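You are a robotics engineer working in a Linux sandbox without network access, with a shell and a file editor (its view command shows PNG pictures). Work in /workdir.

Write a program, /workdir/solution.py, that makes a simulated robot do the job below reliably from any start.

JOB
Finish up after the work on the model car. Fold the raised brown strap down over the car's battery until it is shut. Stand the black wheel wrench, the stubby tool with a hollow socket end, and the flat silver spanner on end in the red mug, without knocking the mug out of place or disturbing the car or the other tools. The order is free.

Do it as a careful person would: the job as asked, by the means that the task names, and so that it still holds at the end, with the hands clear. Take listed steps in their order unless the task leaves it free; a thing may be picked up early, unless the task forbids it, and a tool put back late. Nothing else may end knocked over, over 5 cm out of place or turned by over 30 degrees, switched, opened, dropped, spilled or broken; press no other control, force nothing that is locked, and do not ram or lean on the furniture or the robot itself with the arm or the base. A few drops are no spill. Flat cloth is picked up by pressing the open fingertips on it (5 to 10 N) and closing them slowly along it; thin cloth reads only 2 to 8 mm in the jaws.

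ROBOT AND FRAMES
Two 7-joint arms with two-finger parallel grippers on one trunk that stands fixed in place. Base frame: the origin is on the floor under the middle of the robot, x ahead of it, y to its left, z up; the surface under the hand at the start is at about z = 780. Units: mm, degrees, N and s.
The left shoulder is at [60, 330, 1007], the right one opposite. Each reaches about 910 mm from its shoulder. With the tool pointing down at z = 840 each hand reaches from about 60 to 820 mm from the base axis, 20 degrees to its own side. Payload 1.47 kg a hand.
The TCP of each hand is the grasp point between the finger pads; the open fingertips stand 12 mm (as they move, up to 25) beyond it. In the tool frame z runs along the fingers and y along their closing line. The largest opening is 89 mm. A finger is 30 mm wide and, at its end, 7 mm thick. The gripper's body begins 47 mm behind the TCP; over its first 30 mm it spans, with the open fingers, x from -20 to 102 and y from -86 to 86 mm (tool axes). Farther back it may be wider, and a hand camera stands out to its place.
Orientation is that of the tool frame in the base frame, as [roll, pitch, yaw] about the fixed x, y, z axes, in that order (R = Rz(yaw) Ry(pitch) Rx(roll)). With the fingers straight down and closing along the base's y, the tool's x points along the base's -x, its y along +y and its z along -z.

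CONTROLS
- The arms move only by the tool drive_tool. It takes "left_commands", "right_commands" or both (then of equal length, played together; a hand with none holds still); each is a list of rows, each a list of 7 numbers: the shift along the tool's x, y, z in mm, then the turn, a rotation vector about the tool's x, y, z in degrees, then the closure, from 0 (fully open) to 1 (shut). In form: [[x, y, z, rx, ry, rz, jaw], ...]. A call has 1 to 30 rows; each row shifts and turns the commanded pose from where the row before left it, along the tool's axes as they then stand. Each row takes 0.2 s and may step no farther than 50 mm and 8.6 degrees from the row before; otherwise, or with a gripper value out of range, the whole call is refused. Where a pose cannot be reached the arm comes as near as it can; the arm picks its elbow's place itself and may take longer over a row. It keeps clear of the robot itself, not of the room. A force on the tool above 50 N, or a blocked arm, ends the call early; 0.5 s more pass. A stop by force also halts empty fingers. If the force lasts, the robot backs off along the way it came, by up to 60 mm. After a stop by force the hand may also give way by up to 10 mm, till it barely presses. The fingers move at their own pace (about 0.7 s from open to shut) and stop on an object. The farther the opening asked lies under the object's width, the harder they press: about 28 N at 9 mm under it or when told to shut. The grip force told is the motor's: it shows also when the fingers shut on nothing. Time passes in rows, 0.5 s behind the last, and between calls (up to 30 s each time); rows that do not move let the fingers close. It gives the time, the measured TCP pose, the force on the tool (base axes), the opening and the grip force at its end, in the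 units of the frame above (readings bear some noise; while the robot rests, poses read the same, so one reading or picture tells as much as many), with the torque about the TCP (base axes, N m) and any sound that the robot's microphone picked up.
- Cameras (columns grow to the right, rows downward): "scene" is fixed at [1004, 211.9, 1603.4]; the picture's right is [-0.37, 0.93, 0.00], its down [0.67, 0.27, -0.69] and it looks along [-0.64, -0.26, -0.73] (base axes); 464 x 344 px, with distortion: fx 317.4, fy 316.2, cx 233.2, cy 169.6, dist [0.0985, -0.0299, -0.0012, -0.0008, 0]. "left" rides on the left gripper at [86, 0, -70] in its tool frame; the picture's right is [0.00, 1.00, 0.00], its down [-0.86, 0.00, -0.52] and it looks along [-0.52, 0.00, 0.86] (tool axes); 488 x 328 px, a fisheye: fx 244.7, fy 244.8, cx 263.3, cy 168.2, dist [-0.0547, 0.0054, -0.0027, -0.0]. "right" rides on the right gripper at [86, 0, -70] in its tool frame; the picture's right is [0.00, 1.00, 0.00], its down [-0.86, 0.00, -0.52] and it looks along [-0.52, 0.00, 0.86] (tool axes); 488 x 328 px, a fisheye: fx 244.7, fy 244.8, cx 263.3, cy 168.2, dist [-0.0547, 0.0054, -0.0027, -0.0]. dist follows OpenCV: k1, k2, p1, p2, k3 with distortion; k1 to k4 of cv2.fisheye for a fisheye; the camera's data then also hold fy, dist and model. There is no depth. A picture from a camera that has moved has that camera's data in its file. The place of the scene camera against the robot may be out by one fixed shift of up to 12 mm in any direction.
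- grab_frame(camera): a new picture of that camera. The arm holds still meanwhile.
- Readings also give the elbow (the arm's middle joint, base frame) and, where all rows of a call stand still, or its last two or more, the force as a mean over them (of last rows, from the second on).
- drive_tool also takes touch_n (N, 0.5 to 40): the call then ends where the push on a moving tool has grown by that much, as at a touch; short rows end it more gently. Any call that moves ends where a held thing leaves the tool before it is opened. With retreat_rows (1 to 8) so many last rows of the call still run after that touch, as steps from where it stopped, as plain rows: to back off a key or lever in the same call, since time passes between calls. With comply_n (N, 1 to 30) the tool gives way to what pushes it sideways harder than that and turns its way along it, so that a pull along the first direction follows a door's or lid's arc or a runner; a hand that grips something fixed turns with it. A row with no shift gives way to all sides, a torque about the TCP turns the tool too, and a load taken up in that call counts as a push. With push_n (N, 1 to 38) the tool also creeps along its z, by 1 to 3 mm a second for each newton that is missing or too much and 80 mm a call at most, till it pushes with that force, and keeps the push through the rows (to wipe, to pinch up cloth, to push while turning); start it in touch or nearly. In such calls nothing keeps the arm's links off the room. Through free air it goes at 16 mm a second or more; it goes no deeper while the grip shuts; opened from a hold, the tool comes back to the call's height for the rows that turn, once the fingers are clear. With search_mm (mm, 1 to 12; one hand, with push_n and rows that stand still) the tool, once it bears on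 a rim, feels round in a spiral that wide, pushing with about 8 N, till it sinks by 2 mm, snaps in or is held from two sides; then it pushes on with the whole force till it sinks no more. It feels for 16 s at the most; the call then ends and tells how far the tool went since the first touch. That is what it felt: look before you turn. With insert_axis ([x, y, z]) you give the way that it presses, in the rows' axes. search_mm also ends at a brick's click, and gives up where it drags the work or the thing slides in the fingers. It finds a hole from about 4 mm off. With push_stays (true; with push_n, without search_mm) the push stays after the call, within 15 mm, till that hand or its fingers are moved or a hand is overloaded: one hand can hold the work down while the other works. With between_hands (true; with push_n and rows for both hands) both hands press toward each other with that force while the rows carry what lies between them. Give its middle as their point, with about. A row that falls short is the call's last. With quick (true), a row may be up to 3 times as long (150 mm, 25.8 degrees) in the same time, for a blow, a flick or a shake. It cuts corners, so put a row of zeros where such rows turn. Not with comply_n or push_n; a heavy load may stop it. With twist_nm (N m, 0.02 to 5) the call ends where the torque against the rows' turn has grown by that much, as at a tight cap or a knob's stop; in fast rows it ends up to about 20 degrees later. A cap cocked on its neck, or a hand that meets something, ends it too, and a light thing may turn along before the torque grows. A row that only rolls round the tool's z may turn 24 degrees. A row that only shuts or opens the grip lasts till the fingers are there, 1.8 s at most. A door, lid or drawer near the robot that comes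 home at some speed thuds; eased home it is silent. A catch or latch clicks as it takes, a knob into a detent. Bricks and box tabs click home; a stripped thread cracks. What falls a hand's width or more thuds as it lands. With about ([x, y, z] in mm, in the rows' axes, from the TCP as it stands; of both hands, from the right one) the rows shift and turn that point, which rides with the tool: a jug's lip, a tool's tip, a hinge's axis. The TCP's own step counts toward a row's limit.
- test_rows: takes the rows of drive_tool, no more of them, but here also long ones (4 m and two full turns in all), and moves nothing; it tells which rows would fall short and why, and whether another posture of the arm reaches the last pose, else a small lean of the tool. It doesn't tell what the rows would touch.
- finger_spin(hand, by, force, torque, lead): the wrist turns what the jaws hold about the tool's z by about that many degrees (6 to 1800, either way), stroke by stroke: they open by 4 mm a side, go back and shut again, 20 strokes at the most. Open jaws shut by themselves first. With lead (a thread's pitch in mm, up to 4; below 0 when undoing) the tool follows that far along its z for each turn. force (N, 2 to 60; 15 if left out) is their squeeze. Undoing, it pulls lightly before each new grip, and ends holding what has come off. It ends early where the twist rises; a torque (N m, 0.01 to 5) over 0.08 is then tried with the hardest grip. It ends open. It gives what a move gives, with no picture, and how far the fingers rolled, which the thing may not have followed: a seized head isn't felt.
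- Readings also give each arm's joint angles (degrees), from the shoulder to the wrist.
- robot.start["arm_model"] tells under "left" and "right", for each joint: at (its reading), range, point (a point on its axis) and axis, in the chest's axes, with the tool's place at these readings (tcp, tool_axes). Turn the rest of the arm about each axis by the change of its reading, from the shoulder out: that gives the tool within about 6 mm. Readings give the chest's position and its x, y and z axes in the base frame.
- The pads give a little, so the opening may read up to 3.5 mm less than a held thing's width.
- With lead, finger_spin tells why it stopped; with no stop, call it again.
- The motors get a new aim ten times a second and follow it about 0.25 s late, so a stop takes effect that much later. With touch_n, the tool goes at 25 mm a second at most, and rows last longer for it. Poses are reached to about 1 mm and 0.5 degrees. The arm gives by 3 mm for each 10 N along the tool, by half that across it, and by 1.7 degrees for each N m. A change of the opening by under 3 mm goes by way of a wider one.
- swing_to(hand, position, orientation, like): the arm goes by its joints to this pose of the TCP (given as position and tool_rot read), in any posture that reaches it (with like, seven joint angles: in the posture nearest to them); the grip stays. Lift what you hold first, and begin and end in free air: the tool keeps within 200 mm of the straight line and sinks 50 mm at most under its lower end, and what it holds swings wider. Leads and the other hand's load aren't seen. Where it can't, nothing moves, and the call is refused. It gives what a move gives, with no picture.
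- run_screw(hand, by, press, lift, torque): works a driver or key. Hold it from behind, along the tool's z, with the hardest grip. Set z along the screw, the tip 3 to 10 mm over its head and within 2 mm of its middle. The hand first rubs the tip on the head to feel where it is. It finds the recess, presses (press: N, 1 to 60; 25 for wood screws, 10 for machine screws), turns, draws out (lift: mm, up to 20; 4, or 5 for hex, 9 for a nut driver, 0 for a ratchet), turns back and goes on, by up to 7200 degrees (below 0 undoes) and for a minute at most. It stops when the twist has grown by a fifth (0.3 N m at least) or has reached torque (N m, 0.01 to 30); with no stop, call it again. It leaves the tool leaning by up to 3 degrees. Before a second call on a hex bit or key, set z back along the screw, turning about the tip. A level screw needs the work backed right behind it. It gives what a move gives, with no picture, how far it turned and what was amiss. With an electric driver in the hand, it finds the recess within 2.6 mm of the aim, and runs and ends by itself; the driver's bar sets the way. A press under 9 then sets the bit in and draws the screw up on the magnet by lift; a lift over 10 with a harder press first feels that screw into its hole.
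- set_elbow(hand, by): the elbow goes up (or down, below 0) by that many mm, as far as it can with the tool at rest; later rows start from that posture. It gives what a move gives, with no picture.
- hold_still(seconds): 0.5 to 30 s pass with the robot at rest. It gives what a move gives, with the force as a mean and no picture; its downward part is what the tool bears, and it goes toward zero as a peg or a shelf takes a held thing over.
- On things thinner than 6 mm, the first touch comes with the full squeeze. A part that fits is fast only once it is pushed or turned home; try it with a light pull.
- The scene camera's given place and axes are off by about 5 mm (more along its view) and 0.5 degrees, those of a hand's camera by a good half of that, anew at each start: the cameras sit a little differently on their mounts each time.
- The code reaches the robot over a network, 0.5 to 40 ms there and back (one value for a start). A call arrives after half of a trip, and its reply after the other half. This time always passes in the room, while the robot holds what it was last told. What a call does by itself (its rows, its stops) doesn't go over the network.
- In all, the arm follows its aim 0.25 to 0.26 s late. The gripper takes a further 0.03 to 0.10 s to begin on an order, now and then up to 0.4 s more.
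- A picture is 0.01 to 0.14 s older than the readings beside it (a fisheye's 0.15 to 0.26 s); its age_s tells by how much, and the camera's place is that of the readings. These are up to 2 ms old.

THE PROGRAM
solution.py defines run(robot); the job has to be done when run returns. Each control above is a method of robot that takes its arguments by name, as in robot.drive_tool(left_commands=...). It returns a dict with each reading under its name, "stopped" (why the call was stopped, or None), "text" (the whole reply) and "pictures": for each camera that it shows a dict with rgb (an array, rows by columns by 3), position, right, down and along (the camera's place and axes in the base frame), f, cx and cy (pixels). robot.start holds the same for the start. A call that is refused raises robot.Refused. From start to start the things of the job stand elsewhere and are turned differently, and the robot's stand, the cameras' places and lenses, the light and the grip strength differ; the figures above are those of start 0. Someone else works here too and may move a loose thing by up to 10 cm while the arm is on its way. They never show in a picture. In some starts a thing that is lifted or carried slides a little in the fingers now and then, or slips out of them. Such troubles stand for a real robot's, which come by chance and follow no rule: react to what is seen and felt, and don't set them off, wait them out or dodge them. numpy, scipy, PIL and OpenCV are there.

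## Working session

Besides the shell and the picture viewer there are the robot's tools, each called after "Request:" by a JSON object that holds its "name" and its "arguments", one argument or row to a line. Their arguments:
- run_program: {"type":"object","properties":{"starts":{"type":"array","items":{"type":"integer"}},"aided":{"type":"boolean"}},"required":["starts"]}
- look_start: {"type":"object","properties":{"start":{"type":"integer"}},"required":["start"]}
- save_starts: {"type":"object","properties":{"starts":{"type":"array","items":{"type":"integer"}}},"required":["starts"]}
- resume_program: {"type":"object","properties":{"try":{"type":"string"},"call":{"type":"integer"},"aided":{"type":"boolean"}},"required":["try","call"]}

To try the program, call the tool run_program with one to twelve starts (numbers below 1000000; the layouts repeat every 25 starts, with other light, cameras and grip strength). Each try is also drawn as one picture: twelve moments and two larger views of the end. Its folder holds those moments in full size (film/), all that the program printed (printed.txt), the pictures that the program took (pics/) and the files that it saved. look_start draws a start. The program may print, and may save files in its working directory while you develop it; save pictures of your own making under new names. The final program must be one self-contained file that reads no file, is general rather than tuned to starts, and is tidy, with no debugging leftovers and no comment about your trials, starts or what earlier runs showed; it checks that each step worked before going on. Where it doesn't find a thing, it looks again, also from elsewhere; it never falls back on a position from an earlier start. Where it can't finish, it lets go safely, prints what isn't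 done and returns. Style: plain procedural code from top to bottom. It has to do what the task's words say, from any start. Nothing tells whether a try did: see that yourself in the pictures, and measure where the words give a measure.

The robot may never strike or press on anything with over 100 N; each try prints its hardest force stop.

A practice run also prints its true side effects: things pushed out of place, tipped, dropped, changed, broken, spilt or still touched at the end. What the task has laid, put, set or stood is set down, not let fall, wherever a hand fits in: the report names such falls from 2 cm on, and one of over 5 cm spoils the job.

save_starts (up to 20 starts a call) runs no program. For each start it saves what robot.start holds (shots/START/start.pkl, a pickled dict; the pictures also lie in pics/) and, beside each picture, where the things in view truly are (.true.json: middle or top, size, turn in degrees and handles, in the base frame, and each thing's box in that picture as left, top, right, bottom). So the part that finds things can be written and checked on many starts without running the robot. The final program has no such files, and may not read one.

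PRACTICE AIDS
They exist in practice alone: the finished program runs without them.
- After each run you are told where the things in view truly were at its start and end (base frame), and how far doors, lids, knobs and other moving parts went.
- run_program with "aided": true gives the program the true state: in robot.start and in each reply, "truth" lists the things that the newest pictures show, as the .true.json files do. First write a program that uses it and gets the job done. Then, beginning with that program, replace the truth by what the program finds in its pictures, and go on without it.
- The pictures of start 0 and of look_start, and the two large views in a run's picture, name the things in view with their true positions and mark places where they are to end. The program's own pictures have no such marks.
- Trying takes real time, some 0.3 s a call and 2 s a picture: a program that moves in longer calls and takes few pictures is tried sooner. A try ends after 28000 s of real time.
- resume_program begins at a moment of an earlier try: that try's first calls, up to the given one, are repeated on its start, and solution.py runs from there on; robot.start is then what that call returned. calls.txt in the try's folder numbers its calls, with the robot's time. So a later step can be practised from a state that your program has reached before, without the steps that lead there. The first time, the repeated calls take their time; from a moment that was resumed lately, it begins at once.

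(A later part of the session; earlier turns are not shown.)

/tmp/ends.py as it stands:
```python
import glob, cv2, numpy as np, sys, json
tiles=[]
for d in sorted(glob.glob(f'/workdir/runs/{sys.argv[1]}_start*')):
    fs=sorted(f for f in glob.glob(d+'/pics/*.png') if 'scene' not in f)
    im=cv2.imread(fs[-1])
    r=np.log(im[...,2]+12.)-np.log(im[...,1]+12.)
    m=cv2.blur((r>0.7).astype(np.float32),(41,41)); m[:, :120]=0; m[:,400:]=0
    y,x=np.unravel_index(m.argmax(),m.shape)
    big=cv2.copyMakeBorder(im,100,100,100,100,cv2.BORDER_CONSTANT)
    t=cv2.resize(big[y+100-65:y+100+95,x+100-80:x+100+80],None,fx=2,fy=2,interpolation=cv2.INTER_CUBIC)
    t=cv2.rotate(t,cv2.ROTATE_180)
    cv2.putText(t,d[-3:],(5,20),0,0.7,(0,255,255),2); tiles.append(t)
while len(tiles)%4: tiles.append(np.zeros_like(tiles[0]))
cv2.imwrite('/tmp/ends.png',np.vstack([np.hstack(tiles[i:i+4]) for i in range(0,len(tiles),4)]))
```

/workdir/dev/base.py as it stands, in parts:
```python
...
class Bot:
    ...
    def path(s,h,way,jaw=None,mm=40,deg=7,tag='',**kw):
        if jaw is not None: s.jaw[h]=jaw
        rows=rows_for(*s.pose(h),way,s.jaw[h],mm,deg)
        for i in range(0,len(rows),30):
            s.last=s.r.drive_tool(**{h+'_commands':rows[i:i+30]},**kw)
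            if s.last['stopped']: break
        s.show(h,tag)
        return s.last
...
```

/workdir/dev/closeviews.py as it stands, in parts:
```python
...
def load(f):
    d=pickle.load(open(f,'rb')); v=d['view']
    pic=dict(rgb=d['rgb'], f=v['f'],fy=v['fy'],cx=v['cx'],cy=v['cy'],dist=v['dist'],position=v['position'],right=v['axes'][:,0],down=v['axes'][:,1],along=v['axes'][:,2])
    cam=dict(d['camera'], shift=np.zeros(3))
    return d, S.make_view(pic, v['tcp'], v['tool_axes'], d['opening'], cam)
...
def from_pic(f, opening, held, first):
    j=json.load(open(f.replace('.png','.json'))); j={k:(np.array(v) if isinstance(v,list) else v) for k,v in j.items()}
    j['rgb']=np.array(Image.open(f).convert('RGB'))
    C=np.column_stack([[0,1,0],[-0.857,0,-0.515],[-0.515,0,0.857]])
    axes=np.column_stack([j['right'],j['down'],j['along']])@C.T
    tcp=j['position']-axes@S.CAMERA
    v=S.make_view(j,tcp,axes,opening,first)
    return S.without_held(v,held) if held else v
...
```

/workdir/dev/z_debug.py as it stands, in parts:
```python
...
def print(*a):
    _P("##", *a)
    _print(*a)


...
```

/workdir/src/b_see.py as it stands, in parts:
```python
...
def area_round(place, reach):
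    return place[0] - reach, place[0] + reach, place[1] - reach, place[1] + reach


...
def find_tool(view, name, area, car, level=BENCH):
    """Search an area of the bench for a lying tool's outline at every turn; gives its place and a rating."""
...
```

View /tmp/m.png

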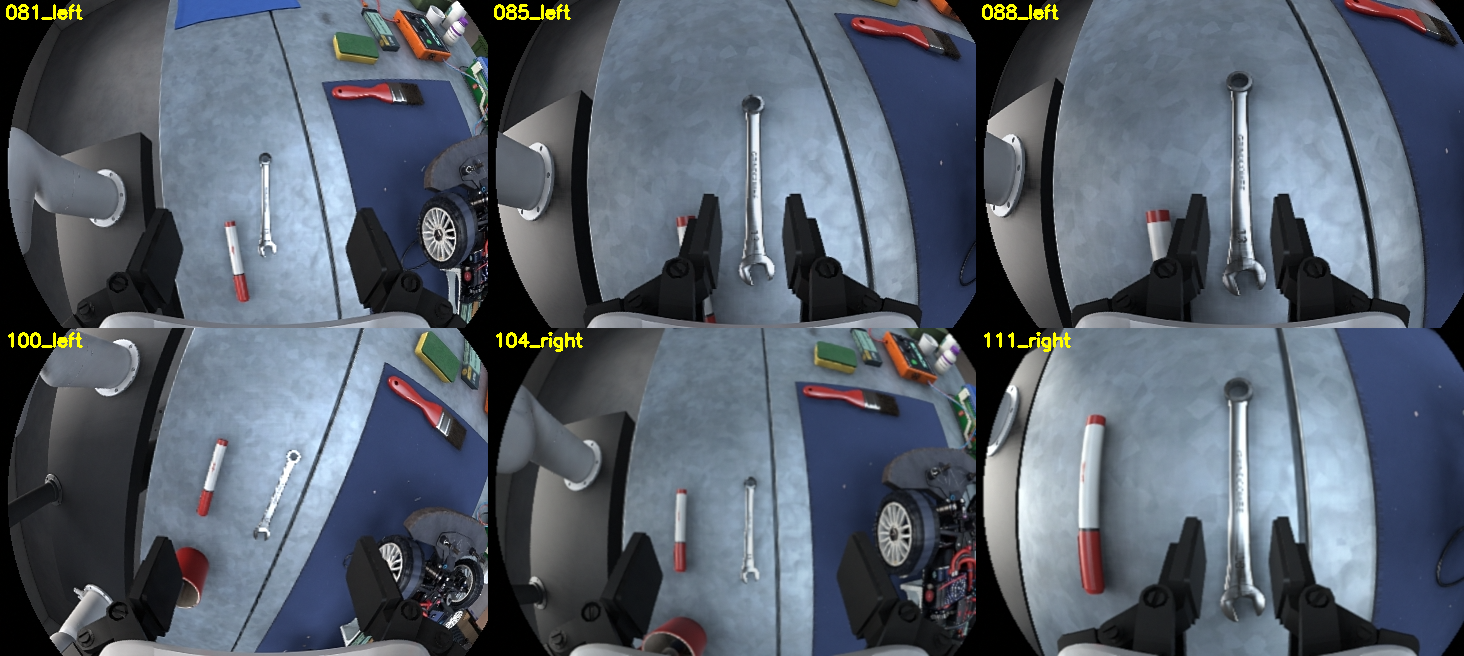

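Request:
{"name": "run_program", "arguments": {
  "starts": [324,325,326,327,328,329,330,331,332,333,334,335],
  "aided": false
}}

```text
start 324: the program ran to its end; ended at 204 s after 101 calls; force stops 0; side effects: none; picture: runs/023_start324/film.png
truly, at the start (base frame, mm): wheel wrench middle [300.0, -306.0, 793.0], turned 152.0 degrees; mug middle [242.0, -1.0, 827.0], turned 117.0 degrees; car stand middle [742.0, 34.0, 818.0], turned -90.0 degrees; spanner middle [411.0, 64.0, 784.0], turned 46.0 degrees; left battery strap middle [703.0, -58.0, 953.0], turned to 60.0 degrees (shut 0.0, open 100.0); rear left body pad middle [650.0, -184.0, 955.0], turned to -0.0 degrees (shut -12.0, open 12.0); rear left wheel nut middle [600.0, -126.0, 880.0], turned -90.0 degrees; front left wheel nut middle [600.0, 204.0, 880.0], turned -90.0 degrees; rear left wheel middle [622.0, -126.0, 880.0], turned -90.0 degrees; rear left tyre warmer middle [621.0, -126.0, 879.0], turned -90.0 degrees; front left wheel middle [622.0, 204.0, 880.0], turned -90.0 degrees; front left tyre warmer middle [622.0, 204.0, 879.0], turned -90.0 degrees; front left steering knuckle middle [632.0, 204.0, 882.0], turned to 0.0 degrees (shut -18.0, open 18.0); marker pen middle [290.0, 230.0, 789.0], turned -90.0 degrees; motor fan rotor middle [679.0, 100.0, 876.0], turned to 0.0 degrees (shut 0.0, open 360.0); black battery plug middle [689.0, 46.0, 888.0], turned -90.0 degrees
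truly, at the end (base frame, mm): wheel wrench middle [236.0, -24.0, 850.0], turned -101.0 degrees; mug middle [242.0, -1.0, 827.0], turned 117.0 degrees; car stand middle [742.0, 34.0, 818.0], turned -90.0 degrees; spanner middle [278.0, -1.0, 873.0], turned 30.0 degrees; left battery strap middle [704.0, -15.0, 881.0], turned to -0.0 degrees (shut 0.0, open 100.0)
truly, parts that move: left battery strap turns from 0 (shut) to 100 (open) degrees: 60 at the start, -0 to 60 on the way, -0 at the end; rear left body pad turns from -12 (shut) to 12 (open) degrees: -0 at the start, -0 to -0 on the way, -0 at the end; front left steering knuckle turns from -18 (shut) to 18 (open) degrees: 0 at the start, 0 to 0 on the way, 0 at the end; motor fan rotor turns from 0 (shut) to 360 (open) degrees: 0 at the start, 0 to 0 on the way, -0 at the end; rear right body pad turns from -12 (shut) to 12 (open) degrees: -0 at the start, -0 to -0 on the way, -0 at the end; right battery strap turns from 0 (shut) to 100 (open) degrees: -0 at the start, -0 to -0 on the way, -0 at the end; middle body pad turns from -4 (shut) to 44 (open) degrees: -0 at the start, -0 to -0 on the way, -0 at the end; rear left wheel hub turns from 0 (shut) to 360 (open) degrees: 0 at the start, 0 to 0 on the way, 0 at the end
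The strap is shut and both tools stand in the mug.

start 325: the program ran to its end; ended at 201 s after 100 calls; force stops 0; side effects: none; picture: runs/023_start325/film.png
truly, at the start (base frame, mm): wheel wrench middle [413.0, -136.0, 793.0], turned 171.0 degrees; mug middle [231.0, 15.0, 827.0], turned 82.0 degrees; car stand middle [742.0, 34.0, 818.0], turned -90.0 degrees; spanner middle [428.0, 19.0, 784.0], turned -107.0 degrees; left battery strap middle [703.0, -58.0, 953.0], turned to 60.0 degrees (shut 0.0, open 100.0); rear left body pad middle [650.0, -184.0, 955.0], turned to -0.0 degrees (shut -12.0, open 12.0); rear left wheel middle [622.0, -126.0, 880.0], turned -90.0 degrees; rear left tyre warmer middle [621.0, -126.0, 879.0], turned -90.0 degrees; front left wheel middle [622.0, 204.0, 880.0], turned -90.0 degrees; front left tyre warmer middle [622.0, 204.0, 879.0], turned -90.0 degrees; front left steering knuckle middle [632.0, 204.0, 882.0], turned to 0.0 degrees (shut -18.0, open 18.0); marker pen middle [290.0, 230.0, 789.0], turned -90.0 degrees
truly, at the end (base frame, mm): wheel wrench middle [210.0, -10.0, 850.0], turned 110.0 degrees; mug middle [231.0, 15.0, 827.0], turned 82.0 degrees; car stand middle [742.0, 34.0, 818.0], turned -90.0 degrees; spanner middle [251.0, 17.0, 869.0], turned 41.0 degrees; left battery strap middle [704.0, -15.0, 881.0], turned to -0.0 degrees (shut 0.0, open 100.0)
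truly, parts that move: left battery strap turns from 0 (shut) to 100 (open) degrees: 60 at the start, -0 to 60 on the way, -0 at the end; rear left body pad turns from -12 (shut) to 12 (open) degrees: -0 at the start, -0 to -0 on the way, -0 at the end; front left steering knuckle turns from -18 (shut) to 18 (open) degrees: 0 at the start, 0 to 0 on the way, 0 at the end; rear right body pad turns from -12 (shut) to 12 (open) degrees: -0 at the start, -0 to -0 on the way, -0 at the end; right battery strap turns from 0 (shut) to 100 (open) degrees: -0 at the start, -0 to -0 on the way, -0 at the end; motor fan rotor turns from 0 (shut) to 360 (open) degrees: 0 at the start, 0 to 0 on the way, -0 at the end; middle body pad turns from -4 (shut) to 44 (open) degrees: -0 at the start, -0 to -0 on the way, -0 at the end; rear left wheel hub turns from 0 (shut) to 360 (open) degrees: 0 at the start, 0 to 0 on the way, 0 at the end
The strap is shut and both tools stand in the mug.

start 326: the program ran to its end; ended at 196 s after 100 calls; force stops 0; side effects: none; picture: runs/023_start326/film.png
truly, at the start (base frame, mm): wheel wrench middle [383.0, -315.0, 793.0], turned -97.0 degrees; mug middle [247.0, -137.0, 827.0], turned -36.0 degrees; car stand middle [742.0, 84.0, 818.0], turned -90.0 degrees; spanner middle [361.0, 25.0, 784.0], turned 84.0 degrees; left battery strap middle [704.0, -8.0, 953.0], turned to 60.0 degrees (shut 0.0, open 100.0); front left wheel nut middle [600.0, 254.0, 880.0], turned -90.0 degrees; front left wheel middle [622.0, 254.0, 880.0], turned -90.0 degrees; front left tyre warmer middle [622.0, 254.0, 879.0], turned -90.0 degrees; front left steering knuckle middle [632.0, 254.0, 882.0], turned to 0.0 degrees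 (shut -18.0, open 18.0); marker pen middle [290.0, 280.0, 789.0], turned -90.0 degrees; rear left body pad middle [650.0, -134.0, 955.0], turned to -0.0 degrees (shut -12.0, open 12.0); motor fan rotor middle [679.0, 150.0, 876.0], turned to 0.0 degrees (shut 0.0, open 360.0); black battery plug middle [689.0, 96.0, 888.0], turned -90.0 degrees; rear left wheel middle [622.0, -76.0, 880.0], turned -90.0 degrees; rear left tyre warmer middle [621.0, -76.0, 879.0], turned -90.0 degrees; black battery lead middle [736.0, 119.0, 923.0]
truly, at the end (base frame, mm): wheel wrench middle [222.0, -136.0, 850.0], turned -11.0 degrees; mug middle [247.0, -137.0, 827.0], turned -36.0 degrees; car stand middle [742.0, 84.0, 818.0], turned -90.0 degrees; spanner middle [254.0, -102.0, 871.0], turned -133.0 degrees; left battery strap middle [704.0, 35.0, 881.0], turned to -0.0 degrees (shut 0.0, open 100.0)
truly, parts that move: left battery strap turns from 0 (shut) to 100 (open) degrees: 60 at the start, -0 to 60 on the way, -0 at the end; front left steering knuckle turns from -18 (shut) to 18 (open) degrees: 0 at the start, 0 to 0 on the way, 0 at the end; rear left body pad turns from -12 (shut) to 12 (open) degrees: -0 at the start, -0 to -0 on the way, -0 at the end; motor fan rotor turns from 0 (shut) to 360 (open) degrees: 0 at the start, 0 to 0 on the way, -0 at the end; rear right body pad turns from -12 (shut) to 12 (open) degrees: -0 at the start, -0 to -0 on the way, -0 at the end; right battery strap turns from 0 (shut) to 100 (open) degrees: -0 at the start, -0 to -0 on the way, -0 at the end; front left wheel hub turns from 0 (shut) to 360 (open) degrees: -0 at the start, -0 to -0 on the way, -0 at the end; middle body pad turns from -4 (shut) to 44 (open) degrees: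 -0 at the start, -0 to -0 on the way, -0 at the end
The strap is shut and both tools stand in the mug.

start 327: the program ran to its end; ended at 190 s after 99 calls; force stops 0; side effects: none; picture: runs/023_start327/film.png
truly, at the start (base frame, mm): wheel wrench middle [250.0, -278.0, 793.0], turned -40.0 degrees; mug middle [344.0, -26.0, 827.0], turned 77.0 degrees; car stand middle [742.0, 34.0, 818.0], turned -90.0 degrees; spanner middle [407.0, 224.0, 784.0], turned -133.0 degrees; left battery strap middle [703.0, -58.0, 953.0], turned to 60.0 degrees (shut 0.0, open 100.0); front left wheel nut middle [600.0, 204.0, 880.0], turned -90.0 degrees; marker pen middle [290.0, 230.0, 789.0], turned -90.0 degrees; rear left body pad middle [650.0, -184.0, 955.0], turned to -0.0 degrees (shut -12.0, open 12.0); front left wheel middle [622.0, 204.0, 880.0], turned -90.0 degrees; front left tyre warmer middle [622.0, 204.0, 879.0], turned -90.0 degrees; front left steering knuckle middle [632.0, 204.0, 882.0], turned to 0.0 degrees (shut -18.0, open 18.0); rear left wheel nut middle [600.0, -126.0, 880.0], turned -90.0 degrees; rear left wheel middle [622.0, -126.0, 880.0], turned -90.0 degrees; rear left tyre warmer middle [621.0, -126.0, 879.0], turned -90.0 degrees; motor fan rotor middle [679.0, 100.0, 876.0], turned to 0.0 degrees (shut 0.0, open 360.0); front left body pad middle [690.0, 287.0, 922.0], turned to -0.0 degrees (shut -12.0, open 12.0)
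truly, at the end (base frame, mm): wheel wrench middle [324.0, -52.0, 850.0], turned 66.0 degrees; mug middle [344.0, -26.0, 827.0], turned 77.0 degrees; car stand middle [742.0, 34.0, 818.0], turned -90.0 degrees; spanner middle [371.0, -53.0, 873.0], turned -13.0 degrees; left battery strap middle [704.0, -15.0, 881.0], turned to -0.0 degrees (shut 0.0, open 100.0)
truly, parts that move: left battery strap turns from 0 (shut) to 100 (open) degrees: 60 at the start, -0 to 60 on the way, -0 at the end; rear left body pad turns from -12 (shut) to 12 (open) degrees: -0 at the start, -0 to -0 on the way, -0 at the end; front left steering knuckle turns from -18 (shut) to 18 (open) degrees: 0 at the start, 0 to 0 on the way, 0 at the end; motor fan rotor turns from 0 (shut) to 360 (open) degrees: 0 at the start, 0 to 0 on the way, -0 at the end; front left body pad turns from -12 (shut) to 12 (open) degrees: -0 at the start, -0 to -0 on the way, -0 at the end; rear right body pad turns from -12 (shut) to 12 (open) degrees: -0 at the start, -0 to -0 on the way, -0 at the end; right battery strap turns from 0 (shut) to 100 (open) degrees: -0 at the start, -0 to -0 on the way, -0 at the end; middle body pad turns from -4 (shut) to 44 (open) degrees: -0 at the start, -0 to -0 on the way, -0 at the end
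The strap is shut and both tools stand in the mug.

start 328: the program ran to its end; ended at 212 s after 101 calls; force stops 0; side effects: none; picture: runs/023_start328/film.png
truly, at the start (base frame, mm): wheel wrench middle [375.0, -397.0, 793.0], turned -53.0 degrees; mug middle [393.0, -106.0, 827.0], turned -115.0 degrees; car stand middle [792.0, -16.0, 818.0], turned -90.0 degrees; spanner middle [514.0, 236.0, 784.0], turned 104.0 degrees; left battery strap middle [753.0, -108.0, 953.0], turned to 60.0 degrees (shut 0.0, open 100.0); rear left body pad middle [700.0, -234.0, 955.0], turned to -0.0 degrees (shut -12.0, open 12.0); marker pen middle [340.0, 180.0, 789.0], turned -90.0 degrees; rear left wheel middle [672.0, -176.0, 880.0], turned -90.0 degrees; rear left tyre warmer middle [671.0, -176.0, 879.0], turned -90.0 degrees; front left wheel middle [672.0, 154.0, 880.0], turned -90.0 degrees
truly, at the end (base frame, mm): wheel wrench middle [390.0, -103.0, 850.0], turned 34.0 degrees; mug middle [393.0, -106.0, 827.0], turned -115.0 degrees; car stand middle [792.0, -16.0, 818.0], turned -90.0 degrees; spanner middle [425.0, -69.0, 872.0], turned 36.0 degrees; left battery strap middle [753.0, -65.0, 881.0], turned to -0.0 degrees (shut 0.0, open 100.0)
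truly, parts that move: left battery strap turns from 0 (shut) to 100 (open) degrees: 60 at the start, -0 to 60 on the way, -0 at the end; rear left body pad turns from -12 (shut) to 12 (open) degrees: -0 at the start, -0 to -0 on the way, -0 at the end; rear right body pad turns from -12 (shut) to 12 (open) degrees: -0 at the start, -0 to -0 on the way, -0 at the end; right battery strap turns from 0 (shut) to 100 (open) degrees: -0 at the start, -0 to -0 on the way, -0 at the end; motor fan rotor turns from 0 (shut) to 360 (open) degrees: 0 at the start, 0 to 0 on the way, -0 at the end; front left steering knuckle turns from -18 (shut) to 18 (open) degrees: 0 at the start, 0 to 0 on the way, 0 at the end; front left wheel hub turns from 0 (shut) to 360 (open) degrees: -0 at the start, -0 to -0 on the way, -0 at the end; rear left wheel hub turns from 0 (shut) to 360 (open) degrees: 0 at the start, 0 to 0 on the way, 0 at the end
The strap is shut and both tools stand in the mug.

start 329: the program ran to its end; ended at 250 s after 122 calls; force stops 0; side effects: none; picture: runs/023_start329/film.png
truly, at the start (base frame, mm): wheel wrench middle [385.0, -281.0, 793.0], turned -90.0 degrees; mug middle [324.0, -102.0, 827.0], turned -59.0 degrees; car stand middle [792.0, 85.0, 818.0], turned -90.0 degrees; spanner middle [453.0, 336.0, 784.0], turned 114.0 degrees; left battery strap middle [754.0, -8.0, 953.0], turned to 60.0 degrees (shut 0.0, open 100.0); rear left body pad middle [700.0, -134.0, 955.0], turned to -0.0 degrees (shut -12.0, open 12.0); marker pen middle [340.0, 280.0, 789.0], turned -90.0 degrees; rear left wheel middle [672.0, -76.0, 880.0], turned -90.0 degrees; rear left tyre warmer middle [672.0, -76.0, 879.0], turned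 -90.0 degrees
truly, at the end (base frame, mm): wheel wrench middle [296.0, -94.0, 850.0], turned -45.0 degrees; mug middle [324.0, -102.0, 827.0], turned -59.0 degrees; car stand middle [792.0, 84.0, 818.0], turned -90.0 degrees; spanner middle [333.0, -61.0, 871.0], turned -121.0 degrees; left battery strap middle [754.0, 35.0, 881.0], turned to -0.0 degrees (shut 0.0, open 100.0)
truly, parts that move: left battery strap turns from 0 (shut) to 100 (open) degrees: 60 at the start, -0 to 60 on the way, -0 at the end; rear left body pad turns from -12 (shut) to 12 (open) degrees: -0 at the start, -0 to -0 on the way, -0 at the end; rear right body pad turns from -12 (shut) to 12 (open) degrees: -0 at the start, -0 to -0 on the way, -0 at the end; right battery strap turns from 0 (shut) to 100 (open) degrees: -0 at the start, -0 to -0 on the way, -0 at the end; motor fan rotor turns from 0 (shut) to 360 (open) degrees: 0 at the start, 0 to 0 on the way, 0 at the end; rear left wheel hub turns from 0 (shut) to 360 (open) degrees: 0 at the start, 0 to 0 on the way, 0 at the end; front left steering knuckle turns from -18 (shut) to 18 (open) degrees: 0 at the start, 0 to 0 on the way, 0 at the end; front left wheel hub turns from 0 (shut) to 360 (open) degrees: -0 at the start, -0 to -0 on the way, -0 at the end
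Spanner: the spanner does not sit in the fingers as it should
The strap is shut and both tools stand in the mug.

start 330: the program ran to its end; ended at 210 s after 102 calls; force stops 0; side effects: none; picture: runs/023_start330/film.png
truly, at the start (base frame, mm): wheel wrench middle [328.0, -95.0, 793.0], turned 90.0 degrees; mug middle [384.0, 41.0, 827.0], turned -1.0 degrees; car stand middle [792.0, -15.0, 818.0], turned -90.0 degrees; spanner middle [376.0, 344.0, 784.0], turned -61.0 degrees; left battery strap middle [754.0, -108.0, 953.0], turned to 60.0 degrees (shut 0.0, open 100.0); rear left body pad middle [700.0, -234.0, 955.0], turned to -0.0 degrees (shut -12.0, open 12.0); marker pen middle [340.0, 180.0, 789.0], turned -90.0 degrees; rear left wheel middle [672.0, -176.0, 880.0], turned -90.0 degrees; rear left tyre warmer middle [672.0, -176.0, 879.0], turned -90.0 degrees; front left wheel nut middle [650.0, 154.0, 880.0], turned -90.0 degrees; front left wheel middle [672.0, 154.0, 880.0], turned -90.0 degrees
truly, at the end (base frame, mm): wheel wrench middle [354.0, 27.0, 850.0], turned 124.0 degrees; mug middle [384.0, 41.0, 827.0], turned -1.0 degrees; car stand middle [792.0, -15.0, 818.0], turned -90.0 degrees; spanner middle [387.0, 16.0, 873.0], turned -53.0 degrees; left battery strap middle [754.0, -65.0, 881.0], turned to -0.0 degrees (shut 0.0, open 100.0)
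truly, parts that move: left battery strap turns from 0 (shut) to 100 (open) degrees: 60 at the start, -0 to 60 on the way, -0 at the end; rear left body pad turns from -12 (shut) to 12 (open) degrees: -0 at the start, -0 to -0 on the way, -0 at the end; rear right body pad turns from -12 (shut) to 12 (open) degrees: -0 at the start, -0 to -0 on the way, -0 at the end; right battery strap turns from 0 (shut) to 100 (open) degrees: -0 at the start, -0 to -0 on the way, -0 at the end; motor fan rotor turns from 0 (shut) to 360 (open) degrees: 0 at the start, 0 to 0 on the way, -0 at the end; front left steering knuckle turns from -18 (shut) to 18 (open) degrees: 0 at the start, 0 to 0 on the way, 0 at the end; front left wheel hub turns from 0 (shut) to 360 (open) degrees: -0 at the start, -0 to -0 on the way, -0 at the end; rear left wheel hub turns from 0 (shut) to 360 (open) degrees: 0 at the start, 0 to 0 on the way, 0 at the end
The strap is shut and both tools stand in the mug.

start 331: the program ran to its end; ended at 220 s after 102 calls; force stops 0; side effects: none; picture: runs/023_start331/film.png
truly, at the start (base frame, mm): wheel wrench middle [282.0, -90.0, 793.0], turned -108.0 degrees; mug middle [420.0, -205.0, 827.0], turned 19.0 degrees; car stand middle [792.0, 34.0, 818.0], turned -90.0 degrees; spanner middle [460.0, 435.0, 784.0], turned -93.0 degrees; left battery strap middle [753.0, -58.0, 953.0], turned to 60.0 degrees (shut 0.0, open 100.0); marker pen middle [340.0, 230.0, 789.0], turned -90.0 degrees; front left wheel middle [672.0, 204.0, 880.0], turned -90.0 degrees; front left tyre warmer middle [672.0, 204.0, 879.0], turned -90.0 degrees; front left steering knuckle middle [682.0, 204.0, 882.0], turned to 0.0 degrees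 (shut -18.0, open 18.0); front left body pad middle [740.0, 287.0, 922.0], turned to -0.0 degrees (shut -12.0, open 12.0); rear left body pad middle [700.0, -184.0, 955.0], turned to -0.0 degrees (shut -12.0, open 12.0)
truly, at the end (base frame, mm): wheel wrench middle [392.0, -225.0, 850.0], turned -90.0 degrees; mug middle [420.0, -205.0, 827.0], turned 19.0 degrees; car stand middle [792.0, 34.0, 818.0], turned -90.0 degrees; spanner middle [405.0, -180.0, 870.0], turned 87.0 degrees; left battery strap middle [754.0, -15.0, 881.0], turned to -0.0 degrees (shut 0.0, open 100.0)
truly, parts that move: left battery strap turns from 0 (shut) to 100 (open) degrees: 60 at the start, -0 to 60 on the way, -0 at the end; front left steering knuckle turns from -18 (shut) to 18 (open) degrees: 0 at the start, 0 to 0 on the way, 0 at the end; front left body pad turns from -12 (shut) to 12 (open) degrees: -0 at the start, -0 to -0 on the way, -0 at the end; rear left body pad turns from -12 (shut) to 12 (open) degrees: -0 at the start, -0 to -0 on the way, -0 at the end; right battery strap turns from 0 (shut) to 100 (open) degrees: -0 at the start, -0 to -0 on the way, -0 at the end; motor fan rotor turns from 0 (shut) to 360 (open) degrees: 0 at the start, 0 to 0 on the way, -0 at the end; rear right body pad turns from -12 (shut) to 12 (open) degrees: -0 at the start, -0 to -0 on the way, -0 at the end; middle body pad turns from -4 (shut) to 44 (open) degrees: -0 at the start, -0 to -0 on the way, -0 at the end
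The strap is shut and both tools stand in the mug.

start 332: the program ran to its end; ended at 249 s after 125 calls; force stops 0; side effects: none; picture: runs/023_start332/film.png
truly, at the start (base frame, mm): wheel wrench middle [270.0, -265.0, 793.0], turned -167.0 degrees; mug middle [305.0, 27.0, 827.0], turned -70.0 degrees; car stand middle [792.0, 84.0, 818.0], turned -90.0 degrees; spanner middle [476.0, 128.0, 784.0], turned 115.0 degrees; left battery strap middle [754.0, -8.0, 953.0], turned to 60.0 degrees (shut 0.0, open 100.0); rear left body pad middle [700.0, -134.0, 955.0], turned to -0.0 degrees (shut -12.0, open 12.0); rear left wheel middle [672.0, -76.0, 880.0], turned -90.0 degrees
truly, at the end (base frame, mm): wheel wrench middle [288.0, 46.0, 850.0], turned 131.0 degrees; mug middle [305.0, 27.0, 827.0], turned -70.0 degrees; car stand middle [792.0, 84.0, 818.0], turned -90.0 degrees; spanner middle [326.0, 61.0, 872.0], turned 24.0 degrees; left battery strap middle [754.0, 35.0, 881.0], turned to -0.0 degrees (shut 0.0, open 100.0)
truly, parts that move: left battery strap turns from 0 (shut) to 100 (open) degrees: 60 at the start, -0 to 60 on the way, -0 at the end; rear left body pad turns from -12 (shut) to 12 (open) degrees: -0 at the start, -0 to -0 on the way, -0 at the end; right battery strap turns from 0 (shut) to 100 (open) degrees: -0 at the start, -0 to -0 on the way, -0 at the end; rear right body pad turns from -12 (shut) to 12 (open) degrees: -0 at the start, -0 to -0 on the way, -0 at the end; motor fan rotor turns from 0 (shut) to 360 (open) degrees: 0 at the start, 0 to 0 on the way, -0 at the end; rear left wheel hub turns from 0 (shut) to 360 (open) degrees: 0 at the start, 0 to 0 on the way, 0 at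 the end; front left steering knuckle turns from -18 (shut) to 18 (open) degrees: 0 at the start, 0 to 0 on the way, 0 at the end; front left wheel hub turns from 0 (shut) to 360 (open) degrees: -0 at the start, -0 to -0 on the way, -0 at the end
Spanner: the spanner slipped out of the fingers
The strap is shut and both tools stand in the mug.

start 333: the program ran to its end; ended at 224 s after 104 calls; force stops 0; side effects: none; picture: runs/023_start333/film.png
truly, at the start (base frame, mm): wheel wrench middle [472.0, -302.0, 793.0], turned 16.0 degrees; mug middle [371.0, -138.0, 827.0], turned -168.0 degrees; car stand middle [792.0, 35.0, 818.0], turned -90.0 degrees; spanner middle [443.0, 369.0, 784.0], turned 65.0 degrees; left battery strap middle [754.0, -58.0, 953.0], turned to 60.0 degrees (shut 0.0, open 100.0); rear left body pad middle [700.0, -184.0, 955.0], turned to -0.0 degrees (shut -12.0, open 12.0); rear left wheel nut middle [650.0, -126.0, 880.0], turned -90.0 degrees; rear left wheel middle [672.0, -126.0, 880.0], turned -90.0 degrees; rear left tyre warmer middle [672.0, -126.0, 879.0], turned -90.0 degrees; marker pen middle [340.0, 230.0, 789.0], turned -90.0 degrees; front left wheel nut middle [650.0, 204.0, 880.0], turned -90.0 degrees; front left wheel middle [672.0, 204.0, 880.0], turned -90.0 degrees; front left tyre warmer middle [672.0, 204.0, 879.0], turned -90.0 degrees; front left steering knuckle middle [682.0, 204.0, 882.0], turned to 0.0 degrees (shut -18.0, open 18.0)
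truly, at the end (base frame, mm): wheel wrench middle [386.0, -149.0, 850.0], turned -168.0 degrees; mug middle [371.0, -138.0, 827.0], turned -167.0 degrees; car stand middle [792.0, 34.0, 818.0], turned -90.0 degrees; spanner middle [390.0, -103.0, 870.0], turned 84.0 degrees; left battery strap middle [754.0, -15.0, 881.0], turned to -0.0 degrees (shut 0.0, open 100.0)
truly, parts that move: left battery strap turns from 0 (shut) to 100 (open) degrees: 60 at the start, -0 to 60 on the way, -0 at the end; rear left body pad turns from -12 (shut) to 12 (open) degrees: -0 at the start, -0 to -0 on the way, -0 at the end; front left steering knuckle turns from -18 (shut) to 18 (open) degrees: 0 at the start, 0 to 0 on the way, 0 at the end; motor fan rotor turns from 0 (shut) to 360 (open) degrees: 0 at the start, 0 to 0 on the way, 0 at the end; rear right body pad turns from -12 (shut) to 12 (open) degrees: -0 at the start, -0 to -0 on the way, -0 at the end; right battery strap turns from 0 (shut) to 100 (open) degrees: -0 at the start, -0 to -0 on the way, -0 at the end; middle body pad turns from -4 (shut) to 44 (open) degrees: -0 at the start, -0 to -0 on the way, -0 at the end; rear left wheel hub turns from 0 (shut) to 360 (open) degrees: 0 at the start, 0 to 0 on the way, 0 at the end
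The strap is shut and both tools stand in the mug.

start 334: the program ran to its end; ended at 246 s after 123 calls; force stops 0; side effects: none; picture: runs/023_start334/film.png
truly, at the start (base frame, mm): wheel wrench middle [232.0, -11.0, 793.0], turned 84.0 degrees; mug middle [417.0, 81.0, 827.0], turned -180.0 degrees; car stand middle [742.0, 84.0, 818.0], turned -90.0 degrees; spanner middle [403.0, 218.0, 784.0], turned -158.0 degrees; left battery strap middle [704.0, -8.0, 953.0], turned to 60.0 degrees (shut 0.0, open 100.0); marker pen middle [290.0, 280.0, 789.0], turned -90.0 degrees; front left wheel middle [622.0, 254.0, 880.0], turned -90.0 degrees; front left tyre warmer middle [622.0, 254.0, 879.0], turned -90.0 degrees; rear left body pad middle [650.0, -134.0, 955.0], turned to -0.0 degrees (shut -12.0, open 12.0); motor fan rotor middle [679.0, 150.0, 876.0], turned to 0.0 degrees (shut 0.0, open 360.0)
truly, at the end (base frame, mm): wheel wrench middle [445.0, 98.0, 850.0], turned -147.0 degrees; mug middle [417.0, 81.0, 827.0], turned -180.0 degrees; car stand middle [742.0, 84.0, 818.0], turned -90.0 degrees; spanner middle [442.0, 49.0, 873.0], turned -77.0 degrees; left battery strap middle [704.0, 35.0, 881.0], turned to -0.0 degrees (shut 0.0, open 100.0)
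truly, parts that move: left battery strap turns from 0 (shut) to 100 (open) degrees: 60 at the start, -0 to 60 on the way, -0 at the end; rear left body pad turns from -12 (shut) to 12 (open) degrees: -0 at the start, -0 to -0 on the way, -0 at the end; motor fan rotor turns from 0 (shut) to 360 (open) degrees: 0 at the start, 0 to 0 on the way, 0 at the end; right battery strap turns from 0 (shut) to 100 (open) degrees: -0 at the start, -0 to -0 on the way, -0 at the end; rear right body pad turns from -12 (shut) to 12 (open) degrees: -0 at the start, -0 to -0 on the way, -0 at the end; front left wheel hub turns from 0 (shut) to 360 (open) degrees: -0 at the start, -0 to -0 on the way, -0 at the end; front left steering knuckle turns from -18 (shut) to 18 (open) degrees: 0 at the start, 0 to 0 on the way, 0 at the end; middle body pad turns from -4 (shut) to 44 (open) degrees: -0 at the start, -0 to -0 on the way, -0 at the end
Spanner: the spanner slipped out of the fingers
The strap is shut and both tools stand in the mug.

start 335: the program ran to its end; ended at 213 s after 102 calls; force stops 0; side effects: none; picture: runs/023_start335/film.png
truly, at the start (base frame, mm): wheel wrench middle [400.0, -303.0, 793.0], turned -141.0 degrees; mug middle [360.0, -134.0, 827.0], turned 67.0 degrees; car stand middle [792.0, -16.0, 818.0], turned -90.0 degrees; spanner middle [469.0, 323.0, 784.0], turned -27.0 degrees; left battery strap middle [753.0, -108.0, 953.0], turned to 60.0 degrees (shut 0.0, open 100.0); rear left wheel nut middle [650.0, -176.0, 880.0], turned -90.0 degrees; rear left body pad middle [700.0, -234.0, 955.0], turned to -0.0 degrees (shut -12.0, open 12.0); marker pen middle [340.0, 180.0, 789.0], turned -90.0 degrees;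 front left wheel nut middle [650.0, 154.0, 880.0], turned -90.0 degrees; rear left wheel middle [672.0, -176.0, 880.0], turned -90.0 degrees; rear left tyre warmer middle [671.0, -176.0, 879.0], turned -90.0 degrees; front left wheel middle [672.0, 154.0, 880.0], turned -90.0 degrees; front left tyre warmer middle [672.0, 154.0, 879.0], turned -90.0 degrees; front left steering knuckle middle [682.0, 154.0, 882.0], turned to 0.0 degrees (shut -18.0, open 18.0)
truly, at the end (base frame, mm): wheel wrench middle [352.0, -170.0, 850.0], turned -11.0 degrees; mug middle [360.0, -134.0, 827.0], turned 67.0 degrees; car stand middle [792.0, -16.0, 818.0], turned -90.0 degrees; spanner middle [322.0, -140.0, 873.0], turned 159.0 degrees; left battery strap middle [754.0, -65.0, 881.0], turned to -0.0 degrees (shut 0.0, open 100.0)
truly, parts that move: left battery strap turns from 0 (shut) to 100 (open) degrees: 60 at the start, -0 to 60 on the way, -0 at the end; rear left body pad turns from -12 (shut) to 12 (open) degrees: -0 at the start, -0 to -0 on the way, -0 at the end; front left steering knuckle turns from -18 (shut) to 18 (open) degrees: 0 at the start, 0 to 0 on the way, 0 at the end; rear right body pad turns from -12 (shut) to 12 (open) degrees: -0 at the start, -0 to -0 on the way, -0 at the end; right battery strap turns from 0 (shut) to 100 (open) degrees: -0 at the start, -0 to -0 on the way, -0 at the end; motor fan rotor turns from 0 (shut) to 360 (open) degrees: 0 at the start, 0 to 0 on the way, -0 at the end; middle body pad turns from -4 (shut) to 44 (open) degrees: -0 at the start, -0 to -0 on the way, -0 at the end; front left wheel hub turns from 0 (shut) to 360 (open) degrees: -0 at the start, -0 to -0 on the way, -0 at the end
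The strap is shut and both tools stand in the mug.
```

```bash
cd /workdir; python3 /tmp/ends.py 023; for d in runs/02[23]_start*; do cmp -s $d/solution.py solution.py || echo "differs $d"; done; grep -c "" solution.py; grep -nE "open\(|pickle|truth|imwrite|import |runs/|start ?[0-9]" solution.py; grep -n "#" solution.py; awk 'length>120' solution.py | wc -l; for k in "slipped" "has moved" "does not sit"; do echo "$k: $(grep -l "$k" runs/02[23]_start*/printed.txt | cut -d/ -f2 | tr '\n' ' ')"; done; cat runs/02[23]_start*/printed.txt | sort | uniq -c; ls runs/023_start329/pics/*.png | xargs -n1 basename | tr '\n' ' '; echo; sed -n 55,100p runs/023_start329/calls.txt | tr '\n' ';'; cp solution.py dev/final_v3.py
```

```text
1723
8:import itertools
10:import cv2
11:import numpy as np
12:from scipy import fft
13:from scipy.spatial.transform import Rotation
29:# The car's frame: origin under the near rear wheel's outer face, x across the car, y to its front.
34:# The bench is bare from its near edge to the mat that the car stands on.
37:# Half widths along each tool: the wrench from socket to handle, the spanner from ring to open jaw.
45:# By the end that is left free and goes into the mug: how far from it the fingers grip, and its width.
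58:# For looks at the strap: how far the camera is back from its hinge and above it, and the hand's pitch.
64:# The least ratings at which a thing counts as seen.
67:# For a standing tool: the least rating, and what is added to that, divided by the number of pictures.
75:# ---------------------------------------------------------------- geometry
179:# ---------------------------------------------------------------- pictures
271:# ---------------------------------------------------------------- finding the tools
537:# ---------------------------------------------------------------- finding the mug
611:# ---------------------------------------------------------------- finding the car and its strap
683:# ---------------------------------------------------------------- the arm's model
748:# ---------------------------------------------------------------- what is in the way
863:# ---------------------------------------------------------------- planning the grip and the stand
1057:# ---------------------------------------------------------------- moving and looking
1248:# ---------------------------------------------------------------- keeping track of things
1389:# ---------------------------------------------------------------- the strap
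1450:# ---------------------------------------------------------------- taking a tool
1517:# ---------------------------------------------------------------- standing a tool in the mug
1701:# ---------------------------------------------------------------- the job
0
slipped: 022_start317 022_start318 022_start323 023_start332 023_start334 
has moved: 022_start312 022_start315 022_start316 022_start318 022_start319 
does not sit: 022_start314 023_start329 
      2 Spanner: the spanner does not sit in the fingers as it should
      2 Spanner: the spanner slipped out of the fingers
     24 The strap is shut and both tools stand in the mug.
      5 Wrench: the wrench has moved
      3 Wrench: the wrench slipped out of the fingers
000_left.png 000_right.png 000_scene.png 004_right.png 009_left.png 011_left.png 025_left.png 028_left.png 030_left.png 035_right.png 040_right.png 042_right.png 048_right.png 054_right.png 057_right.png 060_right.png 062_right.png 074_right.png 077_right.png 079_right.png 083_left.png 088_left.png 090_left.png 103_left.png 106_left.png 110_left.png 113_left.png 118_left.png 125_left.png 128_left.png 130_left.png 133_left.png 144_left.png 146_left.png 148_left.png 
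55 118.6 s drive_tool;56 120.5 s swing_to;57 121.6 s drive_tool;58 121.6 s grab_frame;59 123.9 s swing_to;60 123.9 s grab_frame;61 126.3 s swing_to;62 126.3 s grab_frame;63 134.3 s swing_to;64 139.4 s swing_to;65 139.4 s grab_frame;66 142.1 s test_rows;67 143.2 s drive_tool;68 145.0 s drive_tool;69 145.0 s grab_frame;70 148.7 s drive_tool;71 148.7 s grab_frame;72 152.1 s drive_tool;73 154.6 s drive_tool;74 155.3 s drive_tool;75 156.2 s drive_tool;76 157.1 s drive_tool;77 157.1 s test_rows;78 158.4 s drive_tool;79 160.3 s drive_tool;80 161.7 s swing_to;81 162.8 s drive_tool;82 162.8 s grab_frame;83 171.4 s swing_to;84 171.4 s grab_frame;85 175.7 s test_rows;86 176.8 s drive_tool;87 178.5 s drive_tool;88 178.5 s grab_frame;89 182.2 s drive_tool;90 182.2 s grab_frame;91 185.8 s drive_tool;92 188.7 s drive_tool;93 189.4 s drive_tool;94 190.5 s drive_tool;95 190.5 s grab_frame;96 193.3 s drive_tool;97 196.1 s test_rows;98 202.6 s drive_tool;99 203.5 s drive_tool;100 203.5 s grab_frame;
```

View /tmp/ends.png

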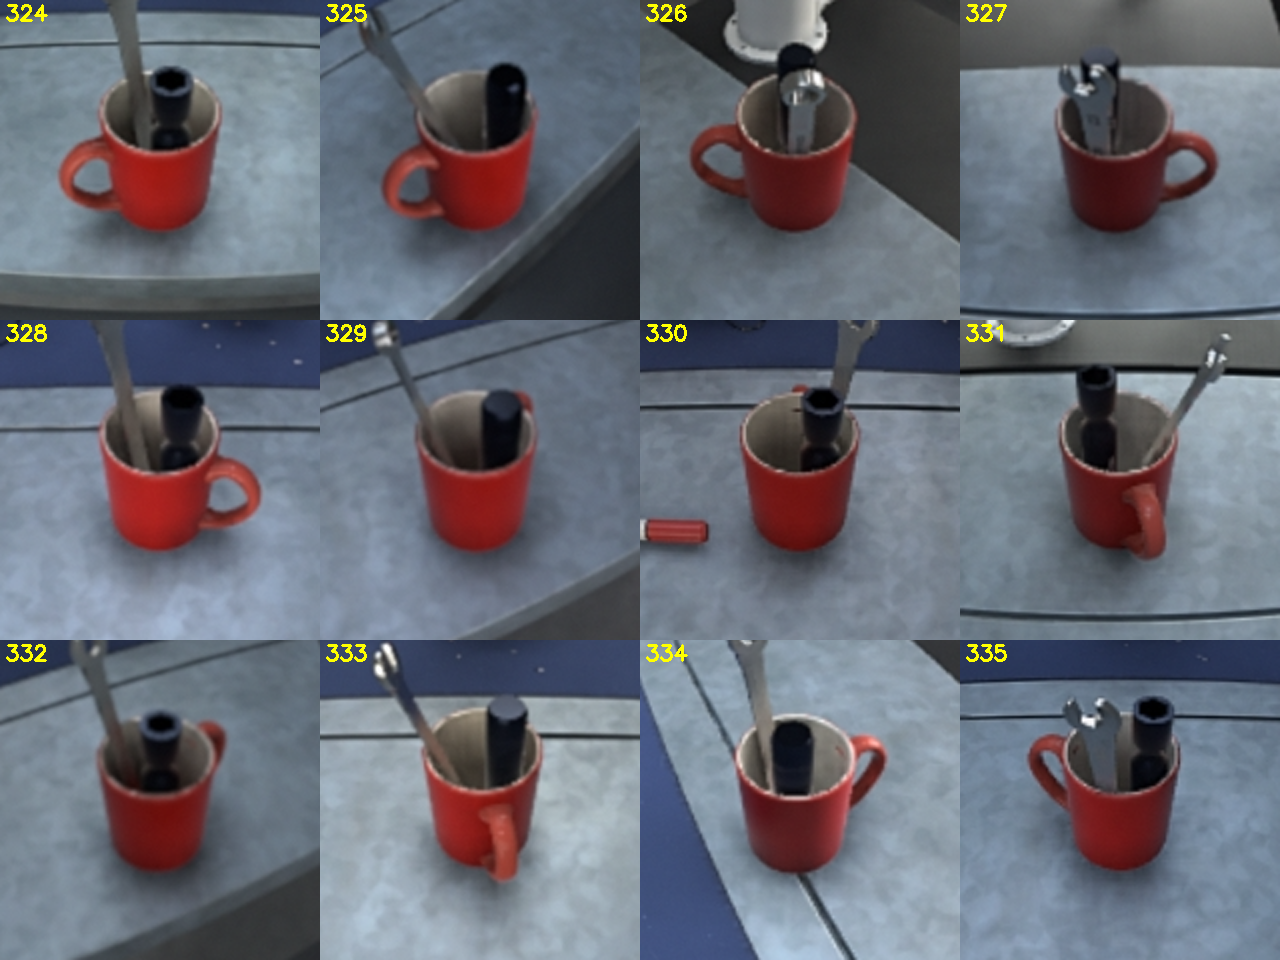

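```bash
cd /workdir; cat > /tmp/slips.py <<'E'
import glob, json, cv2, numpy as np, os
tiles=[]
def z(f): return json.load(open(f.replace('.png','.json')))['position'][2]
for d in ('022_start317','022_start318','022_start323','023_start332','023_start334'):
    fs=sorted(f for f in glob.glob(f'runs/{d}/pics/*.png') if 'scene' not in f)
    print(d,[(os.path.basename(f)[:5],int(z(f))) for f in fs[8:]])
E
python3 /tmp/slips.py
```

```text
022_start317 [('030_r', 1179), ('034_r', 991), ('037_r', 950), ('043_r', 920), ('052_r', 1171), ('055_r', 1179), ('059_r', 987), ('062_r', 950), ('068_r', 920), ('073_r', 1055), ('077_r', 1003), ('079_r', 998), ('082_r', 947), ('094_r', 1171), ('096_r', 1105), ('098_r', 1105), ('101_r', 1179), ('105_r', 989), ('108_r', 951), ('113_r', 920), ('118_r', 1114), ('122_r', 1053), ('124_r', 1003), ('127_r', 948), ('138_r', 1171), ('140_r', 1105), ('142_r', 1105)]
022_start318 [('031_r', 1179), ('036_r', 988), ('038_r', 950), ('045_r', 1170), ('048_r', 1178), ('053_r', 989), ('055_r', 951), ('062_r', 919), ('071_r', 1170), ('074_r', 1178), ('078_r', 988), ('081_r', 950), ('087_r', 920), ('092_r', 1054), ('095_r', 1005), ('097_r', 993), ('100_r', 943), ('112_r', 1170), ('114_r', 1105), ('116_r', 1106), ('120_l', 1174), ('124_l', 983), ('127_l', 945), ('132_l', 915), ('137_l', 1108), ('141_l', 1055), ('143_l', 1005), ('145_l', 949), ('157_l', 1165), ('159_l', 1101), ('162_r', 1105), ('165_r', 1170), ('167_r', 1106), ('169_r', 1105), ('172_r', 1170), ('174_r', 1104), ('176_r', 1105)]
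022_start323 [('033_l', 1178), ('038_l', 988), ('040_l', 950), ('047_l', 919), ('059_l', 1170), ('062_l', 1178), ('067_l', 988), ('069_l', 950), ('075_l', 918), ('080_l', 1053), ('084_l', 1005), ('086_l', 992), ('089_l', 942), ('101_l', 1169), ('103_l', 1104), ('105_l', 1104), ('108_l', 1179), ('112_l', 987), ('115_l', 950), ('120_l', 919), ('125_l', 1111), ('129_l', 1056), ('131_l', 1010), ('133_l', 959), ('145_l', 1169), ('147_l', 1104), ('149_l', 1104)]
023_start332 [('030_r', 1178), ('034_r', 974), ('037_r', 936), ('043_r', 905), ('050_r', 1016), ('054_r', 948), ('056_r', 936), ('059_r', 892), ('072_r', 1170), ('074_r', 1105), ('076_r', 1105), ('079_r', 1179), ('083_r', 988), ('086_r', 949), ('092_r', 920), ('103_r', 1170), ('107_l', 1178), ('112_l', 988), ('114_l', 950), ('120_l', 919), ('126_l', 1111), ('130_l', 1056), ('132_l', 1007), ('134_l', 956), ('146_l', 1169), ('148_l', 1104), ('150_l', 1104)]
023_start334 [('030_r', 1179), ('035_r', 987), ('037_r', 951), ('043_r', 919), ('049_r', 1055), ('052_r', 1002), ('055_r', 1003), ('057_r', 951), ('070_r', 1170), ('072_r', 1104), ('076_l', 1104), ('080_r', 1179), ('085_r', 990), ('088_r', 951), ('094_r', 920), ('103_r', 1170), ('106_r', 1178), ('110_r', 990), ('113_r', 951), ('119_r', 919), ('123_r', 1111), ('127_r', 1058), ('129_r', 1008), ('132_r', 957), ('143_r', 1170), ('145_r', 1105), ('149_l', 1105)]
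```

```bash
cd /workdir; python3 - <<'E'
import cv2, numpy as np, glob
items=[('022_start317',52),('022_start318',71),('022_start323',59),('023_start332',103),('023_start334',103),('023_start329',88),('023_start329',90),('023_start329',103),('023_start329',106)]
ims=[]
for d,n in items:
    f=[x for x in glob.glob(f'runs/{d}/pics/{n:03d}_*.png')][0]
    im=cv2.imread(f); cv2.putText(im,f'{d[-3:]} {n}',(5,18),0,0.6,(0,255,255),2); ims.append(im)
cv2.imwrite('/tmp/m.png',np.vstack([np.hstack(ims[i:i+3]) for i in range(0,9,3)]))
E
cat > /tmp/t5.py <<'E'
import sys; sys.path.insert(0,'/workdir/dev')
from closeviews import *
cam={'shift':np.zeros(3)}
from_pic('runs/023_start329/pics/000_left.png',89,None,cam)
for n,o in ((83,89),(88,33),(90,33),(103,89),(106,89)):
    v=from_pic(f'runs/023_start329/pics/{n:03d}_left.png',o,None,cam)
    print(n,S.find_tool(v,'spanner',S.area_round([453,336],150),None))
E
python3 /tmp/t5.py
```

```text
83 (array([454. , 334.5, 114. , 780. ]), np.float64(0.45913207348353546))
88 (array([454.5, 333. , 114. , 780. ]), np.float64(0.48529674814927654))
90 (array([457.5, 339. , 114. , 780. ]), np.float64(0.5142844501625067))
103 (array([477. , 398.5, 116.2, 780. ]), np.float64(0.4995548123933346))
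106 (array([473.  , 398.  , 115.85, 780.  ]), np.float64(0.4700706154690883))
```

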